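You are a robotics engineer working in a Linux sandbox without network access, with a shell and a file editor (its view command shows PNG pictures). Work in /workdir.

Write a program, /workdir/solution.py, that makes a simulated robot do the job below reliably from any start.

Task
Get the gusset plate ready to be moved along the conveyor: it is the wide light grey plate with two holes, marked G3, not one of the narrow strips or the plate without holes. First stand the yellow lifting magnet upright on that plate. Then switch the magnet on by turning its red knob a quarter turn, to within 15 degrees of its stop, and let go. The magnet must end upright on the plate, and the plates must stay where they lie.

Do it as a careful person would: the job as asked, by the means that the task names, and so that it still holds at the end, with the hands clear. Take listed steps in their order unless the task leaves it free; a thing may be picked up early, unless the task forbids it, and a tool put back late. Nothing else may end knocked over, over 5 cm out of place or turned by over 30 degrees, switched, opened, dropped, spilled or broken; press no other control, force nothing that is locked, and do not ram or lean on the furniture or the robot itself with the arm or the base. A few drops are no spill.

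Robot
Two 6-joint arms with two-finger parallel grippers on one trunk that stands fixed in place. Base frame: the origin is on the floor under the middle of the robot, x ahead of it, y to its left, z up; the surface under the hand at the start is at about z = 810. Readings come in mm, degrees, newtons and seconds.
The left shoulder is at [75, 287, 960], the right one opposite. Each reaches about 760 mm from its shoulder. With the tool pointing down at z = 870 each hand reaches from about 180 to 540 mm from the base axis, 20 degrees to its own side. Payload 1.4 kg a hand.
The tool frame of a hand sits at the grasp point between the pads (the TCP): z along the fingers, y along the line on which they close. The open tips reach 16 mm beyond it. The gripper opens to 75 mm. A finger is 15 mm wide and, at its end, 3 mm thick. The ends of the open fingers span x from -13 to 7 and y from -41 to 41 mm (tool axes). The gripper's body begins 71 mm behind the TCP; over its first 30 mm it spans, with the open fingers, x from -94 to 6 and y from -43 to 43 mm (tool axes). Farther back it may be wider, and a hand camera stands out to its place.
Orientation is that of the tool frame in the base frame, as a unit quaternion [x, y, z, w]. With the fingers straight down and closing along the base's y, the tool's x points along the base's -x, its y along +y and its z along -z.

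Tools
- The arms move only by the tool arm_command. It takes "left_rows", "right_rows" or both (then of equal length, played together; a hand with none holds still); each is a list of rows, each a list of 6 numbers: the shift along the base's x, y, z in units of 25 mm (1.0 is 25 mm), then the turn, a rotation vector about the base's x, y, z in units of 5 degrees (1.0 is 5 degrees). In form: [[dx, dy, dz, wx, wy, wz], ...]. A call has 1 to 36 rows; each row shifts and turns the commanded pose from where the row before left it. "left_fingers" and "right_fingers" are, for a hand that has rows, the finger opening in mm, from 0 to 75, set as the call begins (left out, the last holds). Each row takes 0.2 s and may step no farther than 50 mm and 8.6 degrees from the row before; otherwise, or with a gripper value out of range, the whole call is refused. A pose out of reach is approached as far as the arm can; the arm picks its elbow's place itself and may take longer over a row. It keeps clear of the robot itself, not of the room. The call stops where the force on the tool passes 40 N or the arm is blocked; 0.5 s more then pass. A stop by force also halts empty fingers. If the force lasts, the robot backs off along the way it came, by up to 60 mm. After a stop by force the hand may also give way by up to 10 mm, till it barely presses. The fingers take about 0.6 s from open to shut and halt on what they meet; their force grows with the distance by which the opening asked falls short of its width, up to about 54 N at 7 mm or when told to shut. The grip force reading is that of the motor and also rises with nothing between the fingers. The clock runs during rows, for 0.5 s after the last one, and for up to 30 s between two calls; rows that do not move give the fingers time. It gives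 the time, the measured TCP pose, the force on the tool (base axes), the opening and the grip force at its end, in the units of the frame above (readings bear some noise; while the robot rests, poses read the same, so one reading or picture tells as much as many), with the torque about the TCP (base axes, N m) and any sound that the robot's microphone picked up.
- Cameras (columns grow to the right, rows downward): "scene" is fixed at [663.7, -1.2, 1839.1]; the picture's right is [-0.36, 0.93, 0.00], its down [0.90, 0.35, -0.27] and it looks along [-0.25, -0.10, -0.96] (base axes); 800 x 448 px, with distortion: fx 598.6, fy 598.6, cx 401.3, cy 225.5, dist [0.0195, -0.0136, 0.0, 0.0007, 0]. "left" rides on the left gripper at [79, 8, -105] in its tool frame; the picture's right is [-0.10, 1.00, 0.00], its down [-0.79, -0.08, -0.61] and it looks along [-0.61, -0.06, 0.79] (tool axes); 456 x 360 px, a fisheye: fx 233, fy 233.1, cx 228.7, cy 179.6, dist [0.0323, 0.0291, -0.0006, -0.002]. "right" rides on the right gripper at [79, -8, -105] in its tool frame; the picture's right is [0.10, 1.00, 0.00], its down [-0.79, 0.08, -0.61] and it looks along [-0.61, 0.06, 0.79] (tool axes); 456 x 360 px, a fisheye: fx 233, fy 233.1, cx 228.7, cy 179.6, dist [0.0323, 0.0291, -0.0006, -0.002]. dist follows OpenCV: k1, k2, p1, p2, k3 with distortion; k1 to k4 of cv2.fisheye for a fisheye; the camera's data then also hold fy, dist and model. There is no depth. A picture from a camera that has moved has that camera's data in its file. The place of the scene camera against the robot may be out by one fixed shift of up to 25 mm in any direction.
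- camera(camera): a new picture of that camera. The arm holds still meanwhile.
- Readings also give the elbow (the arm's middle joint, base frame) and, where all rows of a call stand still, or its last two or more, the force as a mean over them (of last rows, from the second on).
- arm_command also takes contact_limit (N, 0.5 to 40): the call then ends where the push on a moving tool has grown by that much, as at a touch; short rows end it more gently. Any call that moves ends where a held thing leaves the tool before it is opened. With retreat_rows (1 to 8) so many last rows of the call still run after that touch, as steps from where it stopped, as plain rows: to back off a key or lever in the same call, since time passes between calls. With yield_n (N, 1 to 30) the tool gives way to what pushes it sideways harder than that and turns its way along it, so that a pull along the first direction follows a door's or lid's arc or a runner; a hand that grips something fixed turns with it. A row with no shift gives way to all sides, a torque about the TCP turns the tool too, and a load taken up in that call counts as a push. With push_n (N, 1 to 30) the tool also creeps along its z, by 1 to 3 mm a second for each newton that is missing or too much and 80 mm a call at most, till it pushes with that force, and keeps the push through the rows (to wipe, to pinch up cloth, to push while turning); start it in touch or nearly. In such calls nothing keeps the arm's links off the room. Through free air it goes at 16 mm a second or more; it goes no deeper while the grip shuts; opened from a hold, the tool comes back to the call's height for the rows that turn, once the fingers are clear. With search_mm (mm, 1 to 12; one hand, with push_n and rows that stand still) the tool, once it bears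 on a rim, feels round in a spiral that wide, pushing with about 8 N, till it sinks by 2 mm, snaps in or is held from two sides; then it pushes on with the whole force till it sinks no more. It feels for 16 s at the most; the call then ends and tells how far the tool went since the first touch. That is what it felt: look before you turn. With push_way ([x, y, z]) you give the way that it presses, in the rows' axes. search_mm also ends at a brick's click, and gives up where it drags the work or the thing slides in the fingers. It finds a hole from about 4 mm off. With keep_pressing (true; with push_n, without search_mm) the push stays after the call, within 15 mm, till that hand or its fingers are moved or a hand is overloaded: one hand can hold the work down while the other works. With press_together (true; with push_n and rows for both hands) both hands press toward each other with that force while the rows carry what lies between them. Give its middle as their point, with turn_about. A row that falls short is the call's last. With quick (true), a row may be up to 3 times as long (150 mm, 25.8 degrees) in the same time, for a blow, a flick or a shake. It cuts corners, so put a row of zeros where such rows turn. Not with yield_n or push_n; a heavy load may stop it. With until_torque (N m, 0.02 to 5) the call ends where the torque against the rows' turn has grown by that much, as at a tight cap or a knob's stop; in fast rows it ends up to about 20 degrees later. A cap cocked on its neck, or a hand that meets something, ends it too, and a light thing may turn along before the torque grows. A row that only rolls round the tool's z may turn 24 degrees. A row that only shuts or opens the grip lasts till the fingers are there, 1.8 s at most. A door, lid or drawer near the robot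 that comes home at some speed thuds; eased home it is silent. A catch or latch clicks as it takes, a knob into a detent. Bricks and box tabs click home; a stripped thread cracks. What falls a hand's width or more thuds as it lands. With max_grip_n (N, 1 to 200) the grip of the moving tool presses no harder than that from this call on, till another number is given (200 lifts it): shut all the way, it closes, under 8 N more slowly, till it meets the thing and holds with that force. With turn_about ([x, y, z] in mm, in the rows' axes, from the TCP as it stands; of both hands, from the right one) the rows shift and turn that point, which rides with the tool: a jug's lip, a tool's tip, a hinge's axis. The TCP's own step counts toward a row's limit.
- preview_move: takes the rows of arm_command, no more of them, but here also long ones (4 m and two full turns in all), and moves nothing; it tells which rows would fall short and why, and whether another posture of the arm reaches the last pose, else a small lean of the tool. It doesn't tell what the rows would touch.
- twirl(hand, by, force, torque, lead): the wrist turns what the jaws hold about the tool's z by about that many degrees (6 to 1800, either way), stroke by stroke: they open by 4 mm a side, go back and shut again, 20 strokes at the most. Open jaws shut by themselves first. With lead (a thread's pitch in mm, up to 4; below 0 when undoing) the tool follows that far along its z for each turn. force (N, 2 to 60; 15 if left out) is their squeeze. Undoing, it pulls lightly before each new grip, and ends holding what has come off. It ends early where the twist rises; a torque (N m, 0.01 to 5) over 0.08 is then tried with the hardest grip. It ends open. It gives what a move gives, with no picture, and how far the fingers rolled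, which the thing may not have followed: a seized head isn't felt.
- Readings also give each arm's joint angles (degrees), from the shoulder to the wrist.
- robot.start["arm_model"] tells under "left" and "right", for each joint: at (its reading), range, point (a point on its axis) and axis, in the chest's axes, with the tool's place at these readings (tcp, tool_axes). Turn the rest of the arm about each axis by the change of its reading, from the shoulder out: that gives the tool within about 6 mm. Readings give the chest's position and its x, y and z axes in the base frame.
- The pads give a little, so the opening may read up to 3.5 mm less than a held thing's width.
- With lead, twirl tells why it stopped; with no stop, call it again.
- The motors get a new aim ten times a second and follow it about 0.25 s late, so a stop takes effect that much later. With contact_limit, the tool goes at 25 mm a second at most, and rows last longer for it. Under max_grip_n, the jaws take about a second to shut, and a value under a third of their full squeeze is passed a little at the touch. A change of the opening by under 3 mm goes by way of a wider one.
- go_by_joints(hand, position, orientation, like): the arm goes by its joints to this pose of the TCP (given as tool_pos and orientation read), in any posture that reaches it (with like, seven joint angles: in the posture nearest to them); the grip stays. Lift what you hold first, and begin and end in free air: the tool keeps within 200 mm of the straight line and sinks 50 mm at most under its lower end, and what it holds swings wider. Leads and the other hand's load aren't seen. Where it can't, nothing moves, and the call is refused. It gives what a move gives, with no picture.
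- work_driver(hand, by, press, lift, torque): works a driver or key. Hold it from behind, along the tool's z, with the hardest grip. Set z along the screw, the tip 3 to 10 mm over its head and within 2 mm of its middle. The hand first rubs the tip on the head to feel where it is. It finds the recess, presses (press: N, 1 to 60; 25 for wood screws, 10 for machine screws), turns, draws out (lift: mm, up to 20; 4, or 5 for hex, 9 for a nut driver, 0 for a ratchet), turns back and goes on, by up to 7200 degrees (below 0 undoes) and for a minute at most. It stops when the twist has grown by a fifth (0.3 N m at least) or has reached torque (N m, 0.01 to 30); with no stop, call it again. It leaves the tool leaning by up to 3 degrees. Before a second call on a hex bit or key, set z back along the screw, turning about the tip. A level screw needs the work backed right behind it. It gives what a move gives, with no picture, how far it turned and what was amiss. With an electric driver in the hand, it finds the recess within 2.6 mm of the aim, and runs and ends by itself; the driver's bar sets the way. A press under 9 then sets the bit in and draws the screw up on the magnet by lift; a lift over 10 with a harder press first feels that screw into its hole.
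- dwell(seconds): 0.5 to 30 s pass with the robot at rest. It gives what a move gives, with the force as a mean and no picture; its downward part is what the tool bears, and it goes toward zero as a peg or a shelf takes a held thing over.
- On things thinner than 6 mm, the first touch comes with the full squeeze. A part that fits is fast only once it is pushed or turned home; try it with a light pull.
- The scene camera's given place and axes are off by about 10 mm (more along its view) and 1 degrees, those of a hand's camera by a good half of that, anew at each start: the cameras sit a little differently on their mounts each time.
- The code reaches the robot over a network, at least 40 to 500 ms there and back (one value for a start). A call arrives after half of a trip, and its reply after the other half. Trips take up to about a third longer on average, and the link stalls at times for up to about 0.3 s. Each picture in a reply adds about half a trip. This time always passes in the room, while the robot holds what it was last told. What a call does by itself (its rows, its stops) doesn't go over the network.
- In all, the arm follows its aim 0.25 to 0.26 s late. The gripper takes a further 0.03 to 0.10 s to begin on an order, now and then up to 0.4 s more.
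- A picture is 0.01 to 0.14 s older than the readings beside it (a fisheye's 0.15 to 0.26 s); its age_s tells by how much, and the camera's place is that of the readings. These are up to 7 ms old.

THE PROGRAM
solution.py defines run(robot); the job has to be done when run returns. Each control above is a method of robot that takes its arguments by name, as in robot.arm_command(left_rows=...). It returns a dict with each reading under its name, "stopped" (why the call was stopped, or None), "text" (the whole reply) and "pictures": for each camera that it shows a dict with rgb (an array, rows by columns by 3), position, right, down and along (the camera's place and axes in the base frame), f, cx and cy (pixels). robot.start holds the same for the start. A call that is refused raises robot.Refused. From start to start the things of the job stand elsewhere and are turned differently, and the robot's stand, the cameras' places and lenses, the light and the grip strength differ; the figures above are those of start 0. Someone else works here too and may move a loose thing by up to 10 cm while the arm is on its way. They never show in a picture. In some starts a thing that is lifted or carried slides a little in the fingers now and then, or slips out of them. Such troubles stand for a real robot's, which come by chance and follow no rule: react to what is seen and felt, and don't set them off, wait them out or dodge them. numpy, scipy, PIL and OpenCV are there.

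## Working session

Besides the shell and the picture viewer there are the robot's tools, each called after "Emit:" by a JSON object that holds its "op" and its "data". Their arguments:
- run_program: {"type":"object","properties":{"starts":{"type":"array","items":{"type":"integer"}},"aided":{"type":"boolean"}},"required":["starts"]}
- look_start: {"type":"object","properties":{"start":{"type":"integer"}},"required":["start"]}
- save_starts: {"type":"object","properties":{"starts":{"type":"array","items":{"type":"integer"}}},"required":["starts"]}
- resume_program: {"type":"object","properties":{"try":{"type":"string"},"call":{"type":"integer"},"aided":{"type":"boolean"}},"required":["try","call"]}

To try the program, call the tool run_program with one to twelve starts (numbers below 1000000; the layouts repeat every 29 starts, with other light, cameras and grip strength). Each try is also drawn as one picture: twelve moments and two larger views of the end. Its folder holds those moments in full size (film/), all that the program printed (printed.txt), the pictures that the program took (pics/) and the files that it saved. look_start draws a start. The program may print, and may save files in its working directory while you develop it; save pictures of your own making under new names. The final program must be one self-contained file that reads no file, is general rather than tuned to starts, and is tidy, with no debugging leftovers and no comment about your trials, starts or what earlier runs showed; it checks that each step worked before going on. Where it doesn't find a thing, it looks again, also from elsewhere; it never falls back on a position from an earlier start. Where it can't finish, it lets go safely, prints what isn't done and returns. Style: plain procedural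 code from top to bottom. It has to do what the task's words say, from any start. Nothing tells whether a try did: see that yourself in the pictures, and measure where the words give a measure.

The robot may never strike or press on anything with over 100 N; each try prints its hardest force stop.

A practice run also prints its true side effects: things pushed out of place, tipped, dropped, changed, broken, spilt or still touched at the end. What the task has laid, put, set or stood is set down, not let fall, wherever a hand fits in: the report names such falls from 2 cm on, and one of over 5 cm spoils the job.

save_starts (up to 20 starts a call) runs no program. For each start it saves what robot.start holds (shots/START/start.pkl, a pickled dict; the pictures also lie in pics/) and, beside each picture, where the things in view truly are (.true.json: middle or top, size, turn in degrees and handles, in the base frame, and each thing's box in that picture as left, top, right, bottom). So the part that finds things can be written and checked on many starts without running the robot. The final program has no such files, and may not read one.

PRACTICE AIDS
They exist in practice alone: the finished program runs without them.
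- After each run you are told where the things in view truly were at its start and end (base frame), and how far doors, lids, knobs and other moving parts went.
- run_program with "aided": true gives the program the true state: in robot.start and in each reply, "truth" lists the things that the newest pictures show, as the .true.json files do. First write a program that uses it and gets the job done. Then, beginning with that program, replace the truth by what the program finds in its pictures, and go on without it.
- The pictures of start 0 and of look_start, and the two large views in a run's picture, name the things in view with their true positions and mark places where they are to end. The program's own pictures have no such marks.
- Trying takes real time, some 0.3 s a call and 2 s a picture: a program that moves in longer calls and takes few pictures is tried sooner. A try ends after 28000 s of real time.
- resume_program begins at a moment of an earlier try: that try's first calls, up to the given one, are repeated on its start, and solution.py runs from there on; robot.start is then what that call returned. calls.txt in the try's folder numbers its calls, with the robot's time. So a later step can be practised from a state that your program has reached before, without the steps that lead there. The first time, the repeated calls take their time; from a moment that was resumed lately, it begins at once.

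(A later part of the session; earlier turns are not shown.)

Emit:
{"op": "run_program", "data": {"starts": [21,22,23,24,25,26,27,28,0,3], "aided": true}}

```text
start 21: the program ran to its end; ended at 122 s after 69 calls; force stops 0; side effects: none; picture: runs/011_start21/film.png
truly, at the start (base frame, mm): lifting magnet middle [516.0, 178.0, 883.0], turned 121.0 degrees; two-hole gusset plate middle [587.0, -217.0, 823.0], turned 79.0 degrees; magnet knob middle [566.0, 208.0, 853.0], turned to 0.0 degrees (shut 0.0, open 90.0); narrow bright flat bar middle [624.0, 336.0, 823.0], turned 126.0 degrees
truly, at the end (base frame, mm): lifting magnet middle [597.0, -220.0, 889.0], turned -47.0 degrees; two-hole gusset plate middle [587.0, -217.0, 823.0], turned 79.0 degrees; magnet knob middle [555.0, -260.0, 859.0], turned to 90.0 degrees (shut 0.0, open 90.0); narrow bright flat bar middle [624.0, 336.0, 823.0], turned 126.0 degrees
truly, parts that move: magnet knob turns from 0 (shut) to 90 (open) degrees: 0 at the start, 0 to 90 on the way, 90 at the end
Done: the magnet stands on plate G3 and is switched on.

start 22: the program ran to its end; ended at 113 s after 67 calls; force stops 0; side effects: none; picture: runs/011_start22/film.png
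truly, at the start (base frame, mm): lifting magnet middle [466.0, 75.0, 883.0], turned 174.0 degrees; two-hole gusset plate middle [505.0, -244.0, 823.0], turned -121.0 degrees; magnet knob middle [472.0, 133.0, 853.0], turned to -0.0 degrees (shut 0.0, open 90.0); narrow bright flat bar middle [574.0, 286.0, 823.0], turned 126.0 degrees
truly, at the end (base frame, mm): lifting magnet middle [513.0, -249.0, 889.0], turned -74.0 degrees; two-hole gusset plate middle [505.0, -244.0, 823.0], turned -121.0 degrees; magnet knob middle [457.0, -266.0, 859.0], turned to 90.0 degrees (shut 0.0, open 90.0); narrow bright flat bar middle [574.0, 286.0, 823.0], turned 126.0 degrees
truly, parts that move: magnet knob turns from 0 (shut) to 90 (open) degrees: -0 at the start, -0 to 90 on the way, 90 at the end
Done: the magnet stands on plate G3 and is switched on.

start 23: the program ran to its end; ended at 131 s after 74 calls; force stops 0; side effects: none; picture: runs/011_start23/film.png
truly, at the start (base frame, mm): lifting magnet middle [515.0, 95.0, 883.0], turned 179.0 degrees; two-hole gusset plate middle [575.0, -249.0, 823.0], turned -120.0 degrees; magnet knob middle [516.0, 154.0, 853.0], turned to -0.0 degrees (shut 0.0, open 90.0); narrow bright flat bar middle [624.0, 286.0, 823.0], turned 126.0 degrees
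truly, at the end (base frame, mm): lifting magnet middle [572.0, -256.0, 889.0], turned -118.0 degrees; two-hole gusset plate middle [575.0, -249.0, 823.0], turned -120.0 degrees; magnet knob middle [521.0, -228.0, 859.0], turned to 90.0 degrees (shut 0.0, open 90.0); narrow bright flat bar middle [624.0, 286.0, 823.0], turned 126.0 degrees
truly, parts that move: magnet knob turns from 0 (shut) to 90 (open) degrees: -0 at the start, -0 to 90 on the way, 90 at the end
Done: the magnet stands on plate G3 and is switched on.

start 24: the program ran to its end; ended at 136 s after 76 calls; force stops 0; side effects: none; picture: runs/011_start24/film.png
truly, at the start (base frame, mm): lifting magnet middle [469.0, 112.0, 883.0], turned 175.0 degrees; two-hole gusset plate middle [655.0, -236.0, 823.0], turned -86.0 degrees; magnet knob middle [474.0, 171.0, 853.0], turned to -0.0 degrees (shut 0.0, open 90.0); narrow bright flat bar middle [624.0, 336.0, 823.0], turned 126.0 degrees
truly, at the end (base frame, mm): lifting magnet middle [660.0, -243.0, 889.0], turned -91.0 degrees; two-hole gusset plate middle [655.0, -236.0, 823.0], turned -86.0 degrees; magnet knob middle [601.0, -241.0, 859.0], turned to 90.0 degrees (shut 0.0, open 90.0); narrow bright flat bar middle [624.0, 336.0, 823.0], turned 126.0 degrees
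truly, parts that move: magnet knob turns from 0 (shut) to 90 (open) degrees: -0 at the start, -0 to 90 on the way, 90 at the end
Done: the magnet stands on plate G3 and is switched on.

start 25: the program ran to its end; ended at 142 s after 81 calls; force stops 0; side effects: none; picture: runs/011_start25/film.png
truly, at the start (base frame, mm): lifting magnet middle [500.0, 188.0, 883.0], turned 119.0 degrees; two-hole gusset plate middle [532.0, -257.0, 823.0], turned -139.0 degrees; magnet knob middle [550.0, 216.0, 853.0], turned to -0.0 degrees (shut 0.0, open 90.0)
truly, at the end (base frame, mm): lifting magnet middle [526.0, -262.0, 889.0], turned -93.0 degrees; two-hole gusset plate middle [532.0, -257.0, 823.0], turned -139.0 degrees; magnet knob middle [467.0, -259.0, 859.0], turned to 90.0 degrees (shut 0.0, open 90.0); narrow bright flat bar middle [624.0, 336.0, 823.0], turned 126.0 degrees
truly, parts that move: magnet knob turns from 0 (shut) to 90 (open) degrees: -0 at the start, -0 to 90 on the way, 90 at the end
Done: the magnet stands on plate G3 and is switched on.

start 26: the program ran to its end; ended at 146 s after 96 calls; force stops 0; side effects: none; picture: runs/011_start26/film.png
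truly, at the start (base frame, mm): lifting magnet middle [444.0, 167.0, 883.0], turned -131.0 degrees; two-hole gusset plate middle [590.0, -161.0, 823.0], turned 37.0 degrees; magnet knob middle [400.0, 205.0, 853.0], turned to 0.0 degrees (shut 0.0, open 90.0); narrow bright flat bar middle [624.0, 386.0, 823.0], turned 126.0 degrees
truly, at the end (base frame, mm): lifting magnet middle [594.0, -177.0, 889.0], turned -73.0 degrees; two-hole gusset plate middle [590.0, -161.0, 823.0], turned 37.0 degrees; magnet knob middle [538.0, -194.0, 859.0], turned to 90.0 degrees (shut 0.0, open 90.0); narrow bright flat bar middle [624.0, 386.0, 823.0], turned 126.0 degrees
truly, parts that move: magnet knob turns from 0 (shut) to 90 (open) degrees: 0 at the start, 0 to 90 on the way, 90 at the end
Done: the magnet stands on plate G3 and is switched on.

start 27: the program ran to its end; ended at 371 s after 172 calls; force stops 0; side effects: none; picture: runs/011_start27/film.png
truly, at the start (base frame, mm): lifting magnet middle [421.0, 150.0, 883.0], turned -179.0 degrees; two-hole gusset plate middle [535.0, -229.0, 823.0], turned -157.0 degrees; magnet knob middle [420.0, 209.0, 853.0], turned to -0.0 degrees (shut 0.0, open 90.0); narrow bright flat bar middle [624.0, 336.0, 823.0], turned 126.0 degrees
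truly, at the end (base frame, mm): lifting magnet middle [547.0, -238.0, 889.0], turned -45.0 degrees; two-hole gusset plate middle [535.0, -229.0, 823.0], turned -157.0 degrees; magnet knob middle [505.0, -279.0, 859.0], turned to 90.0 degrees (shut 0.0, open 90.0); narrow bright flat bar middle [624.0, 336.0, 823.0], turned 126.0 degrees
truly, parts that move: magnet knob turns from 0 (shut) to 90 (open) degrees: -0 at the start, -0 to 90 on the way, 90 at the end
The magnet slipped out of the fingers; looking for it again.
The magnet slipped out of the fingers; looking for it again.
The magnet slipped out of the fingers; looking for it again.
The magnet slipped out of the fingers; looking for it again.
The magnet slipped out of the fingers; looking for it again.
The magnet slipped out of the fingers; looking for it again.
The magnet slipped out of the fingers; looking for it again.
Done: the magnet stands on plate G3 and is switched on.

start 28: the program ran to its end; ended at 125 s after 72 calls; force stops 0; side effects: none; picture: runs/011_start28/film.png
truly, at the start (base frame, mm): lifting magnet middle [433.0, 102.0, 883.0], turned -166.0 degrees; two-hole gusset plate middle [549.0, -225.0, 823.0], turned 50.0 degrees; magnet knob middle [419.0, 159.0, 853.0], turned to -0.0 degrees (shut 0.0, open 90.0); narrow bright flat bar middle [624.0, 386.0, 823.0], turned 126.0 degrees
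truly, at the end (base frame, mm): lifting magnet middle [549.0, -218.0, 889.0], turned -41.0 degrees; two-hole gusset plate middle [549.0, -225.0, 823.0], turned 50.0 degrees; magnet knob middle [510.0, -262.0, 859.0], turned to 90.0 degrees (shut 0.0, open 90.0); narrow bright flat bar middle [624.0, 386.0, 823.0], turned 126.0 degrees
truly, parts that move: magnet knob turns from 0 (shut) to 90 (open) degrees: -0 at the start, -0 to 90 on the way, 90 at the end
Done: the magnet stands on plate G3 and is switched on.

start 0: the program ran to its end; ended at 129 s after 68 calls; force stops 0; side effects: none; picture: runs/011_start0/film.png
truly, at the start (base frame, mm): lifting magnet middle [420.0, 21.0, 883.0], turned -159.0 degrees; two-hole gusset plate middle [559.0, -341.0, 823.0], turned 179.0 degrees; magnet knob middle [399.0, 76.0, 853.0], turned to -0.0 degrees (shut 0.0, open 90.0); narrow bright flat bar middle [574.0, 286.0, 823.0], turned 126.0 degrees
truly, at the end (base frame, mm): lifting magnet middle [564.0, -346.0, 889.0], turned -104.0 degrees; two-hole gusset plate middle [559.0, -341.0, 823.0], turned 179.0 degrees; magnet knob middle [508.0, -332.0, 859.0], turned to 90.0 degrees (shut 0.0, open 90.0); narrow bright flat bar middle [574.0, 286.0, 823.0], turned 126.0 degrees
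truly, parts that move: magnet knob turns from 0 (shut) to 90 (open) degrees: -0 at the start, -0 to 90 on the way, 90 at the end
Done: the magnet stands on plate G3 and is switched on.

start 3: the program ran to its end; ended at 143 s after 83 calls; force stops 0; side effects: none; picture: runs/011_start3/film.png
truly, at the start (base frame, mm): lifting magnet middle [549.0, 111.0, 883.0], turned 179.0 degrees; two-hole gusset plate middle [600.0, -193.0, 823.0], turned 93.0 degrees; magnet knob middle [550.0, 170.0, 853.0], turned to -0.0 degrees (shut 0.0, open 90.0); narrow bright flat bar middle [674.0, 286.0, 823.0], turned 126.0 degrees
truly, at the end (base frame, mm): lifting magnet middle [606.0, -188.0, 889.0], turned -96.0 degrees; two-hole gusset plate middle [600.0, -193.0, 823.0], turned 93.0 degrees; magnet knob middle [547.0, -183.0, 859.0], turned to 90.0 degrees (shut 0.0, open 90.0)
truly, parts that move: magnet knob turns from 0 (shut) to 90 (open) degrees: -0 at the start, -0 to 90 on the way, 90 at the end
Done: the magnet stands on plate G3 and is switched on.
```

```bash
cd /workdir/dev; python rep.py 011 | cut -c1-220
```

```text
== 011_start0
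     7.9 plate score 0.63 [ 543.3 -351.6 179.6]
     7.9 plan left (180, 56, 0) [402.7 17.3 820. ] 112 -> [420. 20. 820.] 180
  MOVED  30.8  [420.  21. 883.] [444.  19. 884.] tilt 1 tcp in M [ 3.8 -0.3 108.2] 
    38.9 plate score 0.63 [ 543.3 -351.6 179.6]
    38.9 plan right (180, 56, 0) [427.3 13.4 820. ] -179 -> [ 543.3 -351.6 826. ] 165
    70.0 plate score 0.58 [ 543.2 -351.2 179.5]
   128.4 plate score 0.58 [ 543.3 -351.6 179.5]
   surveys 4 maxfit 0.042
== 011_start3
     8.3 plate score 0.60 [ 596.8 -189.5 92.6]
     8.3 plan left (180, 56, -26) [547.1 115.4 820. ] 88 -> [510. 50. 820.] 165
    46.0 plate score 0.60 [ 596.8 -189.6 92.7]
    46.0 plan right (180, 48, -13) [505. 41.9 820. ] 166 -> [ 596.8 -189.6 826. ] 180
  MOVED  71.6  [508.  38. 883.] [ 605. -188.  890.] tilt 1 tcp in M [ 6. -2.1 107.6] 
    79.1 plate score 0.56 [ 596.9 -189.6 92.6]
   142.8 plate score 0.57 [ 596.6 -190. 92.7]
   surveys 4 maxfit 0.043
== 011_start21
     7.6 plate score 0.61 [ 577.8 -215.6 79.6]
     7.6 plan left (0, 48, 0) [502.2 192.6 820. ] 32 -> [450. 80. 820.] 285
  MOVED  27.7  [516. 178. 883.] [468.  78. 883.] tilt 1 tcp in M [ -7.1 1.6 106.7] 
    36.9 plate score 0.61 [ 577.8 -215.4 79.6]
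    36.9 plan right (180, 48, 13) [452.5 87.1 820. ] -73 -> [ 577.8 -215.4 826. ] 225
    67.8 plate score 0.61 [ 577.9 -215.4 79.6]
   122.3 plate score 0.61 [ 577.8 -215.5 79.5]
   surveys 4 maxfit 0.034
== 011_start22
     6.9 plate score 0.59 [ 524.4 -235. 239.7]
     6.9 plan left (180, 56, -13) [482.5 93.6 820. ] 85 -> [450. 80. 820.] 180
  MOVED  29.5  [466.  75. 883.] [440.  62. 884.] tilt 2 tcp in M [ 7.4 -2.4 106.4] 
    36.6 plate score 0.59 [ 524.3 -235. 239.7]
    36.6 plan right (180, 56, -13) [454.1 79.8 820. ] 176 -> [ 524.3 -235. 826. ] 195
    63.4 plate score 0.58 [ 524.7 -235.1 239.7]
   113.3 plate score 0.58 [ 524.6 -235.1 239.7]
   surveys 4 maxfit 0.017
== 011_start23
     8.6 plate score 0.62 [ 573.8 -275.1 239.9]
     8.6 plan left (180, 48, -13) [513.5 78.4 820. ] 89 -> [480. 50. 820.] 180
    40.5 plate score 0.62 [ 573.8 -275. 239.9]
    40.5 plan right (180, 48, 0) [483. 42.7 820. ] -179 -> [ 573.8 -275. 826. ] 150
    75.0 plate score 0.58 [ 574.1 -274.7 239.9]
  BADFIT  85.6 look [ 581.7 -262.8 882.1] yaw 151 tilt 2 knob 0 fit 0.068 tcp in M [105.7 -2.3 62.3] | true [573.0, -256.0, 889.0
   130.6 plate score 0.58 [ 574.6 -273.9 240. ]
   surveys 4 maxfit 0.068
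== 011_start24
     8.3 plate score 0.62 [ 665. -265. 274.7]
     8.3 plan left (180, 56, -13) [474.8 91.4 820. ] 85 -> [480. 80. 820.] 180
    45.2 plate score 0.62 [ 665. -265. 274.7]
    45.2 plan right (180, 40, 0) [481.5 72.1 820. ] -175 -> [ 665. -265. 826.] 180
    76.5 plate score 0.59 [ 664.7 -265.1 274.6]
   135.6 plate score 0.60 [ 665.2 -265. 274.7]
   surveys 4 maxfit 0.03
== 011_start25
     6.8 plate score 0.63 [ 516.9 -273.3 219.6]
     6.8 plan left (0, 48, 0) [491. 181.6 820. ] 28 -> [450. 80. 820.] 285
    38.6 plate score 0.63 [ 516.9 -273.3 219.5]
    38.6 plan right (180, 48, 13) [450.6 86.7 820. ] -75 -> [ 516.9 -273.3 826. ] 180
    76.2 plate score 0.60 [ 517.1 -273.2 219.5]
    87.7 plate score 0.60 [ 538.9 -255.2 219.6]
   141.9 plate score 0.60 [ 538.9 -255.2 219.6]
   surveys 5 maxfit 0.024
== 011_start26
     7.4 plate score 0.48 [ 594.6 -148. 38.1]
     7.4 plan left (180, 56, 0) [440.2 183.9 820. ] 139 -> [450. 110. 820.] 195
    16.6 plate score 0.48 [ 618. -166.3 38.1]
    16.6 plan left (180, 56, 0) [463.6 165.3 820. ] 139 -> [480. 80. 820.] 195
  MOVED  35.5  [444. 167. 883.] [475.  85. 884.] tilt 2 tcp in M [ 3.2 0.5 104.4] 
    43.4 plate score 0.48 [ 618. -166.3 38.1]
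    43.4 plan right (180, 48, 0) [495.6 81.9 820. ] -160 -> [ 618. -166.3 826. ] 195
    76.6 plate score 0.48 [ 618. -166.3 38.1]
    87.6 plate score 0.48 [ 590.7 -160. 38. ]
   146.2 plate score 0.48 [ 590.7 -160. 38. ]
   surveys 6 maxfit 0.039
== 011_start27
     8.4 plate score 0.60 [ 518.3 -246.4 203.6]
     8.4 plan left (180, 56, -13) [398.8 146.4 820. ] 92 -> [420. 140. 820.] 180
    42.9 plate score 0.60 [ 518.3 -246.4 203.6]
    42.9 plan right (180, 48, -13) [413.2 133.3 820. ] 179 -> [ 518.3 -246.4 826. ] 180
    56.5 plate score 0.60 [ 548.3 -242.5 203.6]
    56.5 plan right (180, 48, -13) [443.3 137.3 820. ] 179 -> [ 548.3 -242.5 826. ] 195
    75.6 !! stopped in row 12 (right hand): the held thing left the tool; the commanded pose is now the measured one ['stopped in row 12 (right hand): the held thing left the tool; the commanded pose is 
    84.0 plate score 0.60 [ 548.2 -242.6 203.6]
    84.0 plan right (180, 48, -13) [444.5 140. 820. ] -178 -> [ 548.2 -242.6 826. ] 150
  MOVED  91.9  [436. 139. 883.] [437. 142. 883.] tilt 0 tcp in M [104.8 3.5 192.7] 
   103.4 !! stopped in row 11 (right hand): the held thing left the tool; the commanded pose is now the measured one ['stopped in row 11 (right hand): the held thing left the tool; the commanded pose is 
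   111.7 plate score 0.60 [ 548.3 -242.5 203.6]
   111.7 plan right (180, 48, -13) [451.6 147.3 820. ] -173 -> [ 548.3 -242.5 826. ] 195
  MOVED 119.4  [437. 142. 883.] [444. 149. 883.] tilt 0 tcp in M [104.9 5.3 194.4] 
   130.9 !! stopped in row 13 (right hand): the held thing left the tool; the commanded pose is now the measured one ['stopped in row 13 (right hand): the held thing left the tool; the commanded pose is 
   139.1 plate score 0.60 [ 548.3 -242.5 203.6]
   139.1 plan right (180, 48, -13) [453.4 144.3 820. ] -171 -> [ 548.3 -242.5 826. ] 195
  MOVED 146.5  [444. 149. 883.] [446. 146. 883.] tilt 0 tcp in M [104.2 3.9 194.6] 
   160.4 !! stopped in row 12 (right hand): the held thing left the tool; the commanded pose is now the measured one ['stopped in row 12 (right hand): the held thing left the tool; the commanded pose is 
   168.7 plate score 0.60 [ 548.3 -242.6 203.6]
   168.7 plan right (180, 48, -13) [452. 142.5 820. ] -166 -> [ 548.3 -242.6 826. ] 180
  MOVED 176.2  [446. 146. 883.] [444. 144. 883.] tilt 0 tcp in M [102.1 6.1 194.3] 
   190.6 !! stopped in row 18 (right hand): the held thing left the tool; the commanded pose is now the measured one ['stopped in row 18 (right hand): the held thing left the tool; the commanded pose is 
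   198.1 plate score 0.60 [ 548.3 -242.6 203.6]
   198.1 plan right (180, 56, -13) [496.4 39.4 820. ] 169 -> [ 548.3 -242.6 826. ] 195
  MOVED 205.1  [444. 144. 883.] [487.  43. 883.] tilt 0 tcp in M [ 92.4 6.5 195.5] 
   221.6 !! stopped in row 17 (right hand): the held thing left the tool; the commanded pose is now the measured one ['stopped in row 17 (right hand): the held thing left the tool; the commanded pose is 
   229.1 plate score 0.60 [ 548.2 -242.6 203.6]
   229.1 plan right (180, 48, 0) [517.1 -20.1 820. ] 174 -> [ 548.2 -242.6 826. ] 195
  MOVED 235.7  [487.  43. 883.] [506. -14. 883.] tilt 0 tcp in M [ 97.1 0.9 193.7] 
   248.2 !! stopped in row 13 (right hand): the held thing left the tool; the commanded pose is now the measured one ['stopped in row 13 (right hand): the held thing left the tool; the commanded pose is 
   256.0 plate score 0.60 [ 548.2 -242.6 203.6]
   256.0 plan right (180, 48, 0) [522.4 -19.5 820. ] 175 -> [ 548.2 -242.6 826. ] 225
  MOVED 262.5  [506. -14. 883.] [512. -14. 883.] tilt 0 tcp in M [ 98.5 2.5 192.8] 
   288.7 plate score 0.53 [ 547.7 -243. 203.6]
   303.0 plate score 0.53 [ 535.9 -210.5 203.6]
  BADFIT 359.1 look [ 549.5 -234. 890.2] yaw -134 tilt 3 knob 89 fit 0.069 tcp in M [78. 0.1 35.5] | true [547.0, -238.0, 889.0] 
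   370.7 plate score 0.53 [ 535.9 -210.5 203.6]
   surveys 13 maxfit 0.069
== 011_start28
     7.8 plate score 0.63 [ 554. -227.7 49.6]
     7.8 plan left (180, 48, 0) [437.7 100.8 820. ] 104 -> [450. 80. 820.] 195
    38.7 plate score 0.63 [ 554. -227.8 49.5]
    38.7 plan right (180, 48, 0) [451.3 77.1 820. ] -167 -> [ 554. -227.8 826. ] 225
  MOVED  62.4  [447.  80. 883.] [ 549. -219.  889.] tilt 1 tcp in M [ 4.6 0.4 107.8] 
    69.4 plate score 0.62 [ 553.3 -227.4 49.6]
   124.9 plate score 0.63 [ 553.4 -227.3 49.7]
   surveys 4 maxfit 0.018
```

```bash
cd /workdir/dev; grep -v -E 'plate score|follow .* load 0.0' ../runs/011_start27/dbg.txt | cut -c1-230 | head -120
```

```text
  2.5 mount left (array([-3. , -3.3, 9.2]), np.float64(0.6183935324677133)) (array([-2.7, -3.9, 9.8]), np.float64(0.7260487005150641))
  8.4 mount right (array([-4.8, 0.8, 9.3]), np.float64(0.6740191329378936)) (array([-5. , 0.7, 10.1]), np.float64(0.7443117112362231))
  8.4 survey [398.8 146.4 820. ] 92 [ 518.3 -246.4 826. ] shift [0. 0. 0.] on False
  8.4 plan left (180, 56, -13) [398.8 146.4 820. ] 92 -> [420. 140. 820.] 180 plate [ 518.3 -246.4 826. ] cost 5.0 rest 4.3
 17.3 look [418.4 145.2 878.6] yaw 93 tilt 2 knob 0 fit 0.002 tcp in M [ 94.7 27.7 190.1] | true [421.0, 150.0, 883.0] 91.0 0 -0.0
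 20.7 look [416.5 146.1 879.2] yaw 93 tilt 2 knob -1 fit 0.001 tcp in M [ 27.1 5. 140.8] | true [421.0, 150.0, 883.0] 91.0 0 -0.0
 23.1 look [416.4 146.4 879.5] yaw 93 tilt 2 knob -0 fit 0.001 tcp in M [ 7.1 -1.4 108.7] | true [421.0, 150.0, 883.0] 91.0 0 -0.0
 25.3 fingers left 0.0 15.0 60.3 [421.8, 154.2, 925.1]
 33.3 follow left 36 err [-2.4 -2. -0.9] [-0.1 -1. 1.6 -1.5 -0.8 -0.4] load 13.0 F [2.3, -0.6, 1.5] w 14.9
 33.3 aimed [441.8 140.7 816.9] 180
 33.3 look [438.2 136.6 878.7] yaw -179 tilt 1 knob -0 fit 0.001 tcp in M [ 5.9 -2.7 108.5] | true [436.0, 139.0, 883.0] 179.0 0 0.0
 35.9 fingers left 75.0 74.9 0.0 [432.7, 140.5, 924.3]
 42.9 survey [413.2 133.3 820. ] 179 [ 518.3 -246.4 826. ] shift [0. 0. 0.] on False
 42.9 plan right (180, 48, -13) [413.2 133.3 820. ] 179 -> [ 518.3 -246.4 826. ] 180 plate [ 518.3 -246.4 826. ] cost 0.7 rest 0.0
 50.4 look [443.2 138.8 876.9] yaw -179 tilt 1 knob 1 fit 0.001 tcp in M [129.3 8.3 193.3] | true [436.0, 139.0, 883.0] 179.0 0 0.0
 56.5 survey [443.3 137.3 820. ] 179 [ 548.3 -242.5 826. ] shift [30. 3.9 0. ] on False
 56.5 plan right (180, 48, -13) [443.3 137.3 820. ] 179 -> [ 548.3 -242.5 826. ] 195 plate [ 548.3 -242.5 826. ] cost 0.9 rest 0.0
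 64.4 look [442.8 137.9 877.3] yaw -179 tilt 1 knob 0 fit 0.001 tcp in M [101.1 2.8 192.5] | true [436.0, 139.0, 883.0] 179.0 0 0.0
 67.9 look [443.1 135.9 878.7] yaw -179 tilt 1 knob 1 fit 0.001 tcp in M [ 35.5 4.8 133.4] | true [436.0, 139.0, 883.0] 179.0 0 0.0
 70.3 look [442.4 135.2 879.6] yaw -179 tilt 1 knob -2 fit 0.001 tcp in M [ 6.2 -2.5 107.5] | true [436.0, 139.0, 883.0] 179.0 0 0.0
 72.5 fingers right 0.0 15.6 60.4 [437.7, 138.4, 924.9]
 75.6 !! stopped in row 12 (right hand): the held thing left the tool; the commanded pose is now the measured one ['stopped in row 12 (right hand): the held thing left the tool; the commanded pose is now the measured one']
 75.6 follow right 36 err [-64.3 360.8 122.7] [ 48. 8. -29.2 4.6 -42.2 46.5] load 13.0 F [-5.4, -6.5, -3.6] w 0.0
 75.6 aimed [ 549.8 -242.8 822.7] -165
 77.0 fingers right 75.0 75.1 0.1 [477.3, 118.2, 1053.3]
 84.0 survey [444.5 140. 820. ] -178 [ 548.2 -242.6 826. ] shift [30. 3.9 0. ] on False
 84.0 plan right (180, 48, -13) [444.5 140. 820. ] -178 -> [ 548.2 -242.6 826. ] 150 plate [ 548.2 -242.6 826. ] cost 0.8 rest 0.0
 91.9 look [444. 141.3 877.1] yaw -176 tilt 1 knob -0 fit 0.001 tcp in M [104.8 3.5 192.7] | true [437.0, 142.0, 883.0] -179.0 0 0.0
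 95.7 look [444.6 138.5 878.6] yaw -176 tilt 1 knob 1 fit 0.001 tcp in M [ 35.8 0.7 141.3] | true [437.0, 142.0, 883.0] -179.0 0 0.0
 98.2 look [443.9 138.3 879.8] yaw -176 tilt 1 knob -1 fit 0.001 tcp in M [ 7.1 -2.5 105.1] | true [437.0, 142.0, 883.0] -179.0 0 0.0
100.3 fingers right 0.0 15.2 60.4 [437.1, 141.9, 921.3]
103.4 !! stopped in row 11 (right hand): the held thing left the tool; the commanded pose is now the measured one ['stopped in row 11 (right hand): the held thing left the tool; the commanded pose is now the measured one']
103.4 follow right 36 err [-66.4 367.4 127. ] [ 39.9 13.1 -38. 9.8 -8.4 8.7] load 13.0 F [2.2, 1.8, 1.7] w 0.0
103.4 aimed [ 547.8 -241.8 819.1] 150
104.8 fingers right 75.0 75.0 0.1 [475.5, 131.8, 1052.5]
111.7 survey [451.6 147.3 820. ] -173 [ 548.3 -242.5 826. ] shift [30. 3.9 0. ] on False
111.7 plan right (180, 48, -13) [451.6 147.3 820. ] -173 -> [ 548.3 -242.5 826. ] 195 plate [ 548.3 -242.5 826. ] cost 1.0 rest 0.0
119.4 look [451.2 149.5 877.1] yaw -171 tilt 1 knob -0 fit 0.001 tcp in M [104.9 5.3 194.4] | true [444.0, 149.0, 883.0] -173.0 0 0.0
123.0 look [451.9 146.3 878.4] yaw -171 tilt 1 knob 0 fit 0.001 tcp in M [ 35.7 0.8 135.5] | true [444.0, 149.0, 883.0] -173.0 0 0.0
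125.4 look [450.9 146. 879.9] yaw -171 tilt 1 knob -2 fit 0.001 tcp in M [ 5.5 -1.7 108.4] | true [444.0, 149.0, 883.0] -173.0 0 0.0
127.6 fingers right 0.0 15.6 60.6 [446.2, 148.4, 925.7]
130.9 !! stopped in row 13 (right hand): the held thing left the tool; the commanded pose is now the measured one ['stopped in row 13 (right hand): the held thing left the tool; the commanded pose is now the measured one']
130.9 follow right 36 err [-54. 350.8 122.2] [ 44.7 6.6 -26. 0.2 -33.7 37.5] load 13.0 F [-5.0, -5.8, -2.6] w 0.0
130.9 aimed [ 550.1 -241.9 823.5] -165
132.3 fingers right 75.0 74.8 0.0 [488.5, 109.6, 1053.5]
139.1 survey [453.4 144.3 820. ] -171 [ 548.3 -242.5 826. ] shift [30. 3.9 0. ] on False
139.1 plan right (180, 48, -13) [453.4 144.3 820. ] -171 -> [ 548.3 -242.5 826. ] 195 plate [ 548.3 -242.5 826. ] cost 0.8 rest 0.0
146.5 look [453. 147. 876.8] yaw -169 tilt 1 knob -0 fit 0.001 tcp in M [104.2 3.9 194.6] | true [446.0, 146.0, 883.0] -172.0 0 0.0
150.2 look [453.9 143.8 878.7] yaw -169 tilt 1 knob 0 fit 0.001 tcp in M [ 36.6 -0.1 139.8] | true [446.0, 146.0, 883.0] -172.0 0 0.0
155.1 look [451.7 143.7 880.1] yaw -169 tilt 1 knob -3 fit 0.001 tcp in M [ 4. -1.3 108. ] | true [446.0, 146.0, 883.0] -172.0 0 0.0
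157.3 fingers right 0.0 15.2 60.2 [446.7, 146.3, 924.1]
160.4 !! stopped in row 12 (right hand): the held thing left the tool; the commanded pose is now the measured one ['stopped in row 12 (right hand): the held thing left the tool; the commanded pose is now the measured one']
160.4 follow right 36 err [-53.7 370. 127.7] [ 46.3 10.8 -33.9 4.1 -35.1 38.2] load 13.0 F [-5.5, -5.8, -2.3] w 0.1
160.4 aimed [ 548.8 -240.8 821.9] -165
161.8 fingers right 75.0 74.7 0.1 [486.7, 130.2, 1056.9]
168.7 survey [452. 142.5 820. ] -166 [ 548.3 -242.6 826. ] shift [30. 3.9 0. ] on False
168.7 plan right (180, 48, -13) [452. 142.5 820. ] -166 -> [ 548.3 -242.6 826. ] 180 plate [ 548.3 -242.6 826. ] cost 0.7 rest 0.0
176.2 look [451.3 145.9 876.8] yaw -164 tilt 1 knob 0 fit 0.001 tcp in M [102.1 6.1 194.3] | true [444.0, 144.0, 883.0] -167.0 0 0.0
179.7 look [452.4 142.8 878.7] yaw -164 tilt 1 knob 0 fit 0.001 tcp in M [ 35.3 0.7 138.6] | true [444.0, 144.0, 883.0] -167.0 0 0.0
183.4 look [451.4 141.8 879.8] yaw -164 tilt 1 knob -3 fit 0.001 tcp in M [ 4.7 -2.7 107.2] | true [444.0, 144.0, 883.0] -167.0 0 0.0
186.0 fingers right 0.0 14.9 59.5 [445.9, 143.7, 923.7]
190.6 !! stopped in row 18 (right hand): the held thing left the tool; the commanded pose is now the measured one ['stopped in row 18 (right hand): the held thing left the tool; the commanded pose is now the measured one']
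190.6 follow right 36 err [-18.9 227.2 123. ] [ 28. -2.8 -12.6 -2.7 -13.5 14.6] load 13.0 F [-4.7, -4.4, -3.1] w 0.1
190.6 aimed [ 549.4 -241. 821.5] 180
192.1 fingers right 75.0 74.8 0.1 [523.1, -11.4, 1052.8]
198.1 survey [496.4 39.4 820. ] 169 [ 548.3 -242.6 826. ] shift [30. 3.9 0. ] on False
198.1 plan right (180, 56, -13) [496.4 39.4 820. ] 169 -> [ 548.3 -242.6 826. ] 195 plate [ 548.3 -242.6 826. ] cost 0.5 rest 0.0
205.1 look [492.1 42.9 876. ] yaw 172 tilt 1 knob 0 fit 0.001 tcp in M [ 92.4 6.5 195.5] | true [487.0, 43.0, 883.0] 169.0 0 0.0
208.6 look [492.4 39.8 877.6] yaw 171 tilt 1 knob 1 fit 0.001 tcp in M [ 31.8 2.1 142.6] | true [487.0, 43.0, 883.0] 169.0 0 0.0
214.8 look [491.3 40.5 879.4] yaw 171 tilt 1 knob -0 fit 0.000 tcp in M [ 6.1 -2. 105.5] | true [487.0, 43.0, 883.0] 169.0 0 0.0
217.4 fingers right 0.0 15.0 60.0 [486.0, 44.3, 922.2]
221.6 !! stopped in row 17 (right hand): the held thing left the tool; the commanded pose is now the measured one ['stopped in row 17 (right hand): the held thing left the tool; the commanded pose is now the measured one']
221.6 follow right 36 err [ 2.2 189.7 112.9] [ 25. -5.9 -7.1 -7.8 -21.8 33.5] load 13.0 F [-3.7, -2.9, -1.3] w 0.0
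221.6 aimed [ 544.7 -240.3 820. ] -165
223.0 fingers right 75.0 75.0 0.0 [540.1, -50.5, 1042.3]
229.1 survey [517.1 -20.1 820. ] 174 [ 548.2 -242.6 826. ] shift [30. 3.9 0. ] on False
229.1 plan right (180, 48, 0) [517.1 -20.1 820. ] 174 -> [ 548.2 -242.6 826. ] 195 plate [ 548.2 -242.6 826. ] cost 0.2 rest 0.0
235.7 look [511.1 -15.4 875.6] yaw 176 tilt 1 knob 1 fit 0.001 tcp in M [ 97.1 0.9 193.7] | true [506.0, -14.0, 883.0] 173.0 0 0.0
239.2 look [512.2 -18.3 877.8] yaw 175 tilt 1 knob -0 fit 0.001 tcp in M [ 36.8 -4. 139.2] | true [506.0, -14.0, 883.0] 173.0 0 0.0
242.8 look [510. -16.7 878.8] yaw 176 tilt 1 knob 3 fit 0.001 tcp in M [ 4.2 -0.4 108.5] | true [506.0, -14.0, 883.0] 173.0 0 0.0
244.9 fingers right 0.0 15.7 60.1 [506.6, -14.8, 923.8]
248.2 !! stopped in row 13 (right hand): the held thing left the tool; the commanded pose is now the measured one ['stopped in row 13 (right hand): the held thing left the tool; the commanded pose is now the measured one']
248.2 follow right 36 err [ 6. 200.4 108.5] [ 28. 5.2 -24.2 8.2 -31.2 34.6] load 13.0 F [-6.9, -5.3, -4.0] w 0.1
248.2 aimed [ 544.7 -237.8 821.8] -165
249.9 fingers right 75.0 75.0 0.0 [544.4, -39.1, 1039.1]
256.0 survey [522.4 -19.5 820. ] 175 [ 548.2 -242.6 826. ] shift [30. 3.9 0. ] on False
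256.0 plan right (180, 48, 0) [522.4 -19.5 820. ] 175 -> [ 548.2 -242.6 826. ] 225 plate [ 548.2 -242.6 826. ] cost 0.2 rest 0.0
262.5 look [516.4 -14.4 876.2] yaw 177 tilt 1 knob 1 fit 0.001 tcp in M [ 98.5 2.5 192.8] | true [512.0, -14.0, 883.0] 174.0 0 0.0
266.0 look [517.4 -17.4 877.4] yaw 177 tilt 1 knob 1 fit 0.001 tcp in M [ 36.7 -2.9 138.6] | true [512.0, -14.0, 883.0] 174.0 0 0.0
268.4 look [516.6 -17.6 878.6] yaw 177 tilt 1 knob 3 fit 0.001 tcp in M [ 4.4 -0.9 107.2] | true [512.0, -14.0, 883.0] 174.0 0 0.0
270.6 fingers right 0.0 15.4 60.4 [514.4, -16.0, 923.6]
278.8 follow right 36 err [7.3 6. 1.3] [ 0.5 0.5 -0.3 -1.8 0.7 0.1] load 13.0 F [-2.9, 2.2, -1.0] w 15.5
278.8 aimed [ 547.2 -239.4 821.6] -135
278.8 look [ 551.3 -237.6 884.7] yaw -134 tilt 0 knob 0 fit 0.001 tcp in M [ 1.6 -0.6 109.2] | true [546.0, -238.0, 889.0] -136.0 0 0.0
281.6 fingers right 75.0 74.6 0.1 [549.5, -237.4, 931.4]
288.7 survey [ 561.4 -256.9 826. ] -136 [ 547.7 -243. 826. ] shift [30. 3.9 0. ] on True
296.3 look [ 548.8 -224.7 886.4] yaw -133 tilt 1 knob 0 fit 0.006 tcp in M [178.4 25. 132.6] | true [546.0, -238.0, 889.0] -136.0 0 0.0
303.0 survey [ 549.4 -224.4 826. ] -136 [ 535.9 -210.5 826. ] shift [18.1 36.4 0. ] on True
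310.7 look [ 551.2 -225.6 885.5] yaw -134 tilt 1 knob -0 fit 0.005 tcp in M [163.4 -9.1 132.9] | true [546.0, -238.0, 889.0] -136.0 0 0.0
313.3 fingers right 75.0 74.6 0.1 [431.4, -338.1, 953.7]
315.5 look [ 549.6 -228.9 886.2] yaw -133 tilt 0 knob 0 fit 0.006 tcp in M [102.6 -6.5 68.1] | true [546.0, -238.0, 889.0] -136.0 0 0.0
317.9 look [ 548.6 -231.2 887.8] yaw -133 tilt 1 knob 0 fit 0.021 tcp in M [72.2 -2.5 33.8] | true [546.0, -238.0, 889.0] -136.0 0 0.0
321.7 fingers right 0.0 45.2 17.2 [500.7, -282.5, 857.9]
326.3 fingers right 58.0 57.8 0.1 [500.7, -284.1, 859.1]
326.3 look [ 548.1 -233.6 891.1] yaw -133 tilt 2 knob 30 fit 0.009 tcp in M [70.5 -0.1 34. ] | true [546.0, -238.0, 889.0] -136.0 0 30.8
331.3 look [ 548.6 -233.5 889.6] yaw -133 tilt 1 knob 31 fit 0.012 tcp in M [73.3 -0.1 35.8] | true [546.0, -238.0, 889.0] -136.0 0 30.8
334.5 fingers right 0.0 44.2 17.8 [499.2, -286.7, 861.0]
339.0 fingers right 58.0 57.9 0.0 [500.3, -287.7, 861.8]
339.0 look [ 548.3 -234.1 893.1] yaw -133 tilt 4 knob 60 fit 0.018 tcp in M [73.8 1.5 36.5] | true [547.0, -238.0, 889.0] -135.0 0 61.1
342.8 fingers right 48.0 48.1 0.0 [489.0, -323.0, 890.4]
346.4 look [ 550.6 -228.2 885. ] yaw -132 tilt 1 knob 60 fit 0.011 tcp in M [119.3 -18.8 63.3] | true [547.0, -238.0, 889.0] -135.0 0 61.1
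350.1 look [ 549.5 -230.6 886.1] yaw -132 tilt 1 knob 61 fit 0.055 tcp in M [77.3 -1.3 34.5] | true [547.0, -238.0, 889.0] -135.0 0 61.1
354.9 fingers right 0.0 12.3 17.7 [497.0, -288.0, 857.2]
357.4 !! None ['heard: click']
359.1 fingers right 48.0 47.3 0.1 [496.8, -289.3, 858.4]
359.1 look [ 549.5 -234. 890.2] yaw -134 tilt 3 knob 89 fit 0.069 tcp in M [78. 0.1 35.5] | true [547.0, -238.0, 889.0] -135.0 0 90.0
363.9 fingers right 75.0 74.5 0.2 [466.7, -320.7, 912.1]
363.9 look [ 549.7 -230.2 888.2] yaw -133 tilt 1 knob 90 fit 0.006 tcp in M [122.3 0.6 89.3] | true [547.0, -238.0, 889.0] -135.0 0 90.0
370.7 survey [ 549.8 -224.2 826. ] -136 [ 535.9 -210.5 826. ] shift [18.1 36.4 0. ] on True
```

```bash
cd /workdir/dev; grep -H -B3 'held thing left' ../runs/0{07,08,09,10}_*/dbg.txt | cut -c1-200; ls ../runs/011_start27 ../runs/011_start27/film; grep -c 'load 13' ../runs/0{09,10,11}_*/dbg.txt
```

```text
../runs/007_start1/dbg.txt- 96.5 follow left 3 err [-15.3 4.7 -23.2] [-0. 0.9 0.5 4.3 0.4 -0.1] load 11.0 F [-0.7, 1.2, -16.4] w 15.8
../runs/007_start1/dbg.txt- 97.7 !! None ['stops so far: 2']
../runs/007_start1/dbg.txt- 97.7 follow left 3 err [ 37.9 -10.9 100.1] [ 0.2 -3.5 -5.5 -8.3 -0.8 -0.1] load 11.0 F [1.7, -1.2, 0.2] w 0.0
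../runs/007_start1/dbg.txt: 98.7 !! stopped in row 2 (left hand): the held thing left the tool; the commanded pose is now the measured one ['stops so far: 2', 'stopped in row 2 (left hand): the held t
--
../runs/007_start1/dbg.txt-419.6 follow left 3 err [-18.5 4.1 -22.8] [-0.1 0.6 0.3 5.6 0.2 0.3] load 11.0 F [-6.1, 1.8, -13.5] w 15.9
../runs/007_start1/dbg.txt-420.9 !! None ['stops so far: 12, the hardest at 40 N']
../runs/007_start1/dbg.txt-420.9 follow left 3 err [ 38.3 -11.1 109.7] [ -0.1 -4.2 -5.2 -10. -0.6 -0.2] load 11.0 F [1.2, -0.5, 3.6] w 0.0
../runs/007_start1/dbg.txt:421.9 !! stopped in row 2 (left hand): the held thing left the tool; the commanded pose is now the measured one ['stops so far: 12, the hardest at 40 N', 'stopped in row 2 (
--
../runs/007_start16/dbg.txt-201.9 !! stopped in row 1 (right hand): the force on the tool passed its limit at 40 N (the readings are from after the stop); the commanded pose is now the measured one ['
../runs/007_start16/dbg.txt-201.9 fingers right 75.0 59.7 57.2 [589.4, -18.0, 897.4]
../runs/007_start16/dbg.txt-203.7 !! None ['stops so far: 6, the hardest at 40 N']
../runs/007_start16/dbg.txt:205.2 !! stopped in row 4 (right hand): the held thing left the tool; the commanded pose is now the measured one ['stops so far: 6, the hardest at 40 N', 'stopped in row 4 
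--
../runs/007_start16/dbg.txt-342.5 !! None ['stops so far: 8, the hardest at 40 N']
../runs/007_start16/dbg.txt-342.5 follow right 2 err [0.6 1. 1.4] [ 0.1 0. -0.3 0.3 -0.1 -0. ] load 0.0 F [-6.0, -2.0, 1.8] w 58.4
../runs/007_start16/dbg.txt-342.5 look [ 705.9 -202.4 891.4] yaw -164 tilt 2 knob 60 fit 0.012 tcp in M [74.7 -1.1 36.4] | true [702.0, -208.0, 889.0] -165.0 0 59.0
../runs/007_start16/dbg.txt:346.3 !! stopped in row 1 (right hand): the held thing left the tool; the commanded pose is now the measured one ['stops so far: 8, the hardest at 40 N', 'stopped in row 1 
../runs/007_start16/dbg.txt-346.3 fingers right 0.0 23.2 0.0 [632.1, -223.8, 857.9]
../runs/007_start16/dbg.txt:347.2 !! stopped in row 1 (right hand): the held thing left the tool; the commanded pose is now the measured one ['stops so far: 8, the hardest at 40 N', 'stopped in row 1 
--
../runs/007_start20/dbg.txt- 35.0 fingers left 0.0 15.6 57.8 [546.4, 173.4, 932.7]
../runs/007_start20/dbg.txt- 37.2 follow left 7 err [-0.3 0.2 3. ] [-0. -0.1 -0.5 0.8 0.1 -0.4] load 11.0 F [-3.8, 3.4, -11.9] w 15.6
../runs/007_start20/dbg.txt- 38.6 follow left 3 err [10.6 1.8 53.6] [-0.1 -3.1 -4. 0.5 3. -0.2] load 11.0 F [3.3, -1.3, 0.0] w 0.0
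../runs/007_start20/dbg.txt: 39.7 !! stopped in row 1 (left hand): the held thing left the tool; the commanded pose is now the measured one ['stopped in row 1 (left hand): the held thing left the tool
--
../runs/007_start20/dbg.txt-215.0 follow right 3 err [ -9.5 -8.3 -21.7] [-0.1 0.8 0.6 3.7 -0.9 -0.3] load 11.0 F [1.6, 0.4, -12.7] w 15.2
../runs/007_start20/dbg.txt-216.4 !! None ['stops so far: 3, the hardest at 40 N']
../runs/007_start20/dbg.txt-216.4 follow right 3 err [ 11.4 16.6 106.4] [ 0.1 -5.5 -4.2 -6.5 3.5 0.3] load 11.0 F [0.4, -0.1, 0.3] w 0.0
../runs/007_start20/dbg.txt:217.5 !! stopped in row 1 (right hand): the held thing left the tool; the commanded pose is now the measured one ['stops so far: 3, the hardest at 40 N', 'stopped in row 1 
--
../runs/007_start20/dbg.txt-250.4 !! None ['stops so far: 3, the hardest at 40 N']
../runs/007_start20/dbg.txt-250.4 follow right 2 err [-0.2 -2. -3.5] [-0. 0.5 -0.7 1.2 -0.7 0.5] load 11.0 F [-8.7, -3.2, -15.6] w 15.5
../runs/007_start20/dbg.txt-250.4 look [519.2 49. 906.3] yaw -84 tilt 3 knob 1 fit 0.001 tcp in M [ -1.8 1.6 109.3] | true [517.0, 43.0, 902.0] -84.0 3 0.0
../runs/007_start20/dbg.txt:253.4 !! stopped in row 8 (right hand): the held thing left the tool; the commanded pose is now the measured one ['stops so far: 3, the hardest at 40 N', 'stopped in row 8 
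--
../runs/009_start20/dbg.txt- 60.7 follow right 4 err [ 1.1 0.6 -1.8] [-0.1 0.6 -0.5 0.1 0.3 -0.1] load 0.0 F [-3.6, -2.0, 0.3] w 74.8
../runs/009_start20/dbg.txt- 60.7 look [518.9 66.2 882.6] yaw -76 tilt 0 knob -0 fit 0.002 tcp in M [ 5.8 3.6 105.6] | true [520.0, 60.0, 883.0] -76.0 0 0.0
../runs/009_start20/dbg.txt- 63.0 fingers right 0.0 15.2 57.6 [525.0, 62.2, 926.2]
../runs/009_start20/dbg.txt: 67.2 !! stopped in row 17 (right hand): the held thing left the tool; the commanded pose is now the measured one ['stopped in row 17 (right hand): the held thing left the 
--
../runs/009_start20/dbg.txt-154.4 follow right 2 err [ 0.9 -1. 0.6] [-0.1 -0. 0. -0.2 0. -0.3] load 0.0 F [-5.7, -2.1, -0.1] w 58.3
../runs/009_start20/dbg.txt-154.4 look [ 708.6 -158.1 889.4] yaw -165 tilt 1 knob 60 fit 0.011 tcp in M [75.8 -1.1 35.6] | true [703.0, -161.0, 889.0] -166.0 0 60.1
../runs/009_start20/dbg.txt-157.8 fingers right 0.0 35.0 16.0 [635.9, -177.6, 861.3]
../runs/009_start20/dbg.txt:160.8 !! stopped in row 8 (right hand): the held thing left the tool; the commanded pose is now the measured one ['heard: click', 'stopped in row 8 (right hand): the held t
--
../runs/010_start11/dbg.txt-104.9 follow right 2 err [-1. -1. -0.7] [ 0. -0.3 0.8 -0.6 -0.2 -0.2] load 0.0 F [-3.7, -3.3, -0.2] w 48.4
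../runs/010_start11/dbg.txt-104.9 look [ 560.5 -211.7 887.2] yaw 149 tilt 2 knob 63 fit 0.075 tcp in M [76.3 1.3 33.4] | true [556.0, -209.0, 889.0] 150.0 0 60.9
../runs/010_start11/dbg.txt-107.8 fingers right 0.0 34.0 15.7 [494.8, -172.8, 859.1]
../runs/010_start11/dbg.txt:109.0 !! stopped in row 4 (right hand): the held thing left the tool; the commanded pose is now the measured one ['stopped in row 4 (right hand): the held thing left the to
--
../runs/010_start13/dbg.txt-113.9 follow right 4 err [ 0.1 -1.1 0.3] [-0.1 -0.2 0.6 -0.9 -0. -0.4] load 0.0 F [-5.2, -0.2, 0.4] w 75.0
../runs/010_start13/dbg.txt-113.9 look [ 612.7 -229.2 889.4] yaw -149 tilt 1 knob -0 fit 0.016 tcp in M [68.8 0.8 34.2] | true [609.0, -236.0, 889.0] -151.0 0 0.0
../runs/010_start13/dbg.txt-116.6 fingers right 0.0 60.3 16.4 [556.9, -264.0, 861.1]
../runs/010_start13/dbg.txt:118.1 !! stopped in row 4 (right hand): the held thing left the tool; the commanded pose is now the measured one ['stopped in row 4 (right hand): the held thing left the to
--
../runs/010_start14/dbg.txt-146.1 follow right 2 err [ 1.9 -0.3 1.1] [-0.2 0.1 -0.1 -0.4 0. -0.2] load 0.0 F [2.1, 1.2, 2.0] w 48.0
../runs/010_start14/dbg.txt-146.1 look [ 517.7 -189.4 908.9] yaw -167 tilt 6 knob 62 fit 0.013 tcp in M [73.5 0.1 35.3] | true [521.0, -194.0, 889.0] -166.0 0 62.1
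../runs/010_start14/dbg.txt-148.8 fingers right 0.0 33.9 19.4 [447.4, -204.8, 872.4]
../runs/010_start14/dbg.txt:150.4 !! stopped in row 5 (right hand): the held thing left the tool; the commanded pose is now the measured one ['stopped in row 5 (right hand): the held thing left the to
--
../runs/010_start15/dbg.txt- 75.3 follow right 2 err [-1. -0.7 0.7] [ 0.1 -0.3 0.2 0.1 -0.1 -0.3] load 0.0 F [4.6, 4.8, 1.0] w 74.8
../runs/010_start15/dbg.txt- 75.3 look [409.3 127.7 897.8] yaw -59 tilt 7 knob -0 fit 0.001 tcp in M [ 5.9 1. 108.4] | true [415.0, 111.0, 883.0] -60.0 0 0.0
../runs/010_start15/dbg.txt- 77.2 fingers right 0.0 15.7 50.8 [414.7, 119.0, 943.2]
../runs/010_start15/dbg.txt: 80.0 !! stopped in row 11 (right hand): the held thing left the tool; the commanded pose is now the measured one ['stopped in row 11 (right hand): the held thing left the 
--
../runs/010_start15/dbg.txt-106.6 follow right 2 err [-0.1 1.8 -1.3] [ 0.2 0.5 -0.5 0.3 -0.3 -0. ] load 0.0 F [-1.9, -2.0, -1.6] w 75.1
../runs/010_start15/dbg.txt-106.6 look [399.6 123.8 897.1] yaw -59 tilt 7 knob -1 fit 0.001 tcp in M [ 5.1 3.8 106.5] | true [405.0, 108.0, 883.0] -59.0 0 0.0
../runs/010_start15/dbg.txt-108.4 fingers right 0.0 15.1 51.2 [406.3, 116.7, 939.4]
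../runs/010_start15/dbg.txt:112.5 !! stopped in row 18 (right hand): the held thing left the tool; the commanded pose is now the measured one ['stopped in row 18 (right hand): the held thing left the 
--
../runs/010_start18/dbg.txt- 24.2 follow left 4 err [ 0.8 -0.9 0.7] [-0. 0.1 -0.2 0.1 -0.3 0.6] load 0.0 F [-1.6, 0.9, 1.8] w 75.1
../runs/010_start18/dbg.txt- 24.2 look [431.5 151.7 872.3] yaw 105 tilt 3 knob -0 fit 0.001 tcp in M [ 6.7 -0.8 107.1] | true [431.0, 149.0, 883.0] 106.0 0 -0.0
../runs/010_start18/dbg.txt- 26.6 fingers left 0.0 15.5 49.7 [434.8, 157.8, 916.2]
../runs/010_start18/dbg.txt: 29.7 !! stopped in row 11 (left hand): the held thing left the tool; the commanded pose is now the measured one ['stopped in row 11 (left hand): the held thing left the to
--
../runs/010_start4/dbg.txt- 35.2 follow right 2 err [ 0.9 1.7 -0.8] [-0. 0.3 -0.2 -0.3 0.1 0.2] load 0.0 F [-1.2, -1.1, 1.3] w 75.2
../runs/010_start4/dbg.txt- 35.2 look [415.5 115. 899.8] yaw 157 tilt 7 knob 0 fit 0.001 tcp in M [ 6.5 -5.5 108. ] | true [419.0, 94.0, 883.0] 158.0 0 0.0
../runs/010_start4/dbg.txt- 36.9 fingers right 0.0 15.2 59.8 [408.5, 116.5, 943.7]
../runs/010_start4/dbg.txt: 40.9 !! stopped in row 17 (right hand): the held thing left the tool; the commanded pose is now the measured one ['stopped in row 17 (right hand): the held thing left the t
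--
../runs/010_start4/dbg.txt- 60.8 follow right 2 err [-0.5 -0.4 -1.9] [ 0.1 -0. 0.4 -0.2 -0.1 0. ] load 0.0 F [-3.0, -2.1, -0.1] w 75.1
../runs/010_start4/dbg.txt- 60.8 look [448.4 54.5 897.8] yaw 145 tilt 7 knob -1 fit 0.001 tcp in M [ 5.7 -5. 107.6] | true [449.0, 35.0, 883.0] 146.0 0 0.0
../runs/010_start4/dbg.txt- 62.8 fingers right 0.0 14.9 59.5 [443.1, 56.8, 941.9]
../runs/010_start4/dbg.txt: 66.7 !! stopped in row 17 (right hand): the held thing left the tool; the commanded pose is now the measured one ['stopped in row 17 (right hand): the held thing left the t
../runs/011_start27:
calls.txt
dbg.txt
film
film.png
log.pkl
pics
printed.txt
solution.py

../runs/011_start27/film:
00_0s.png
01_23s.png
02_50s.png
03_76s.png
04_98s.png
05_119s.png
06_147s.png
07_180s.png
08_222s.png
09_271s.png
10_322s.png
11_371s.png
../runs/009_start1/dbg.txt:1
../runs/009_start12/dbg.txt:2
../runs/009_start16/dbg.txt:2
../runs/009_start17/dbg.txt:2
../runs/009_start2/dbg.txt:2
../runs/009_start20/dbg.txt:3
../runs/009_start4/dbg.txt:1
../runs/009_start5/dbg.txt:1
../runs/010_start10/dbg.txt:2
../runs/010_start11/dbg.txt:2
../runs/010_start13/dbg.txt:2
../runs/010_start14/dbg.txt:2
../runs/010_start15/dbg.txt:4
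../runs/010_start18/dbg.txt:3
../runs/010_start19/dbg.txt:3
../runs/010_start4/dbg.txt:4
../runs/010_start6/dbg.txt:2
../runs/010_start7/dbg.txt:2
../runs/010_start8/dbg.txt:2
../runs/010_start9/dbg.txt:2
../runs/011_start0/dbg.txt:2
../runs/011_start21/dbg.txt:2
../runs/011_start22/dbg.txt:2
../runs/011_start23/dbg.txt:2
../runs/011_start24/dbg.txt:2
../runs/011_start25/dbg.txt:2
../runs/011_start26/dbg.txt:2
../runs/011_start27/dbg.txt:9
../runs/011_start28/dbg.txt:2
../runs/011_start3/dbg.txt:2
```

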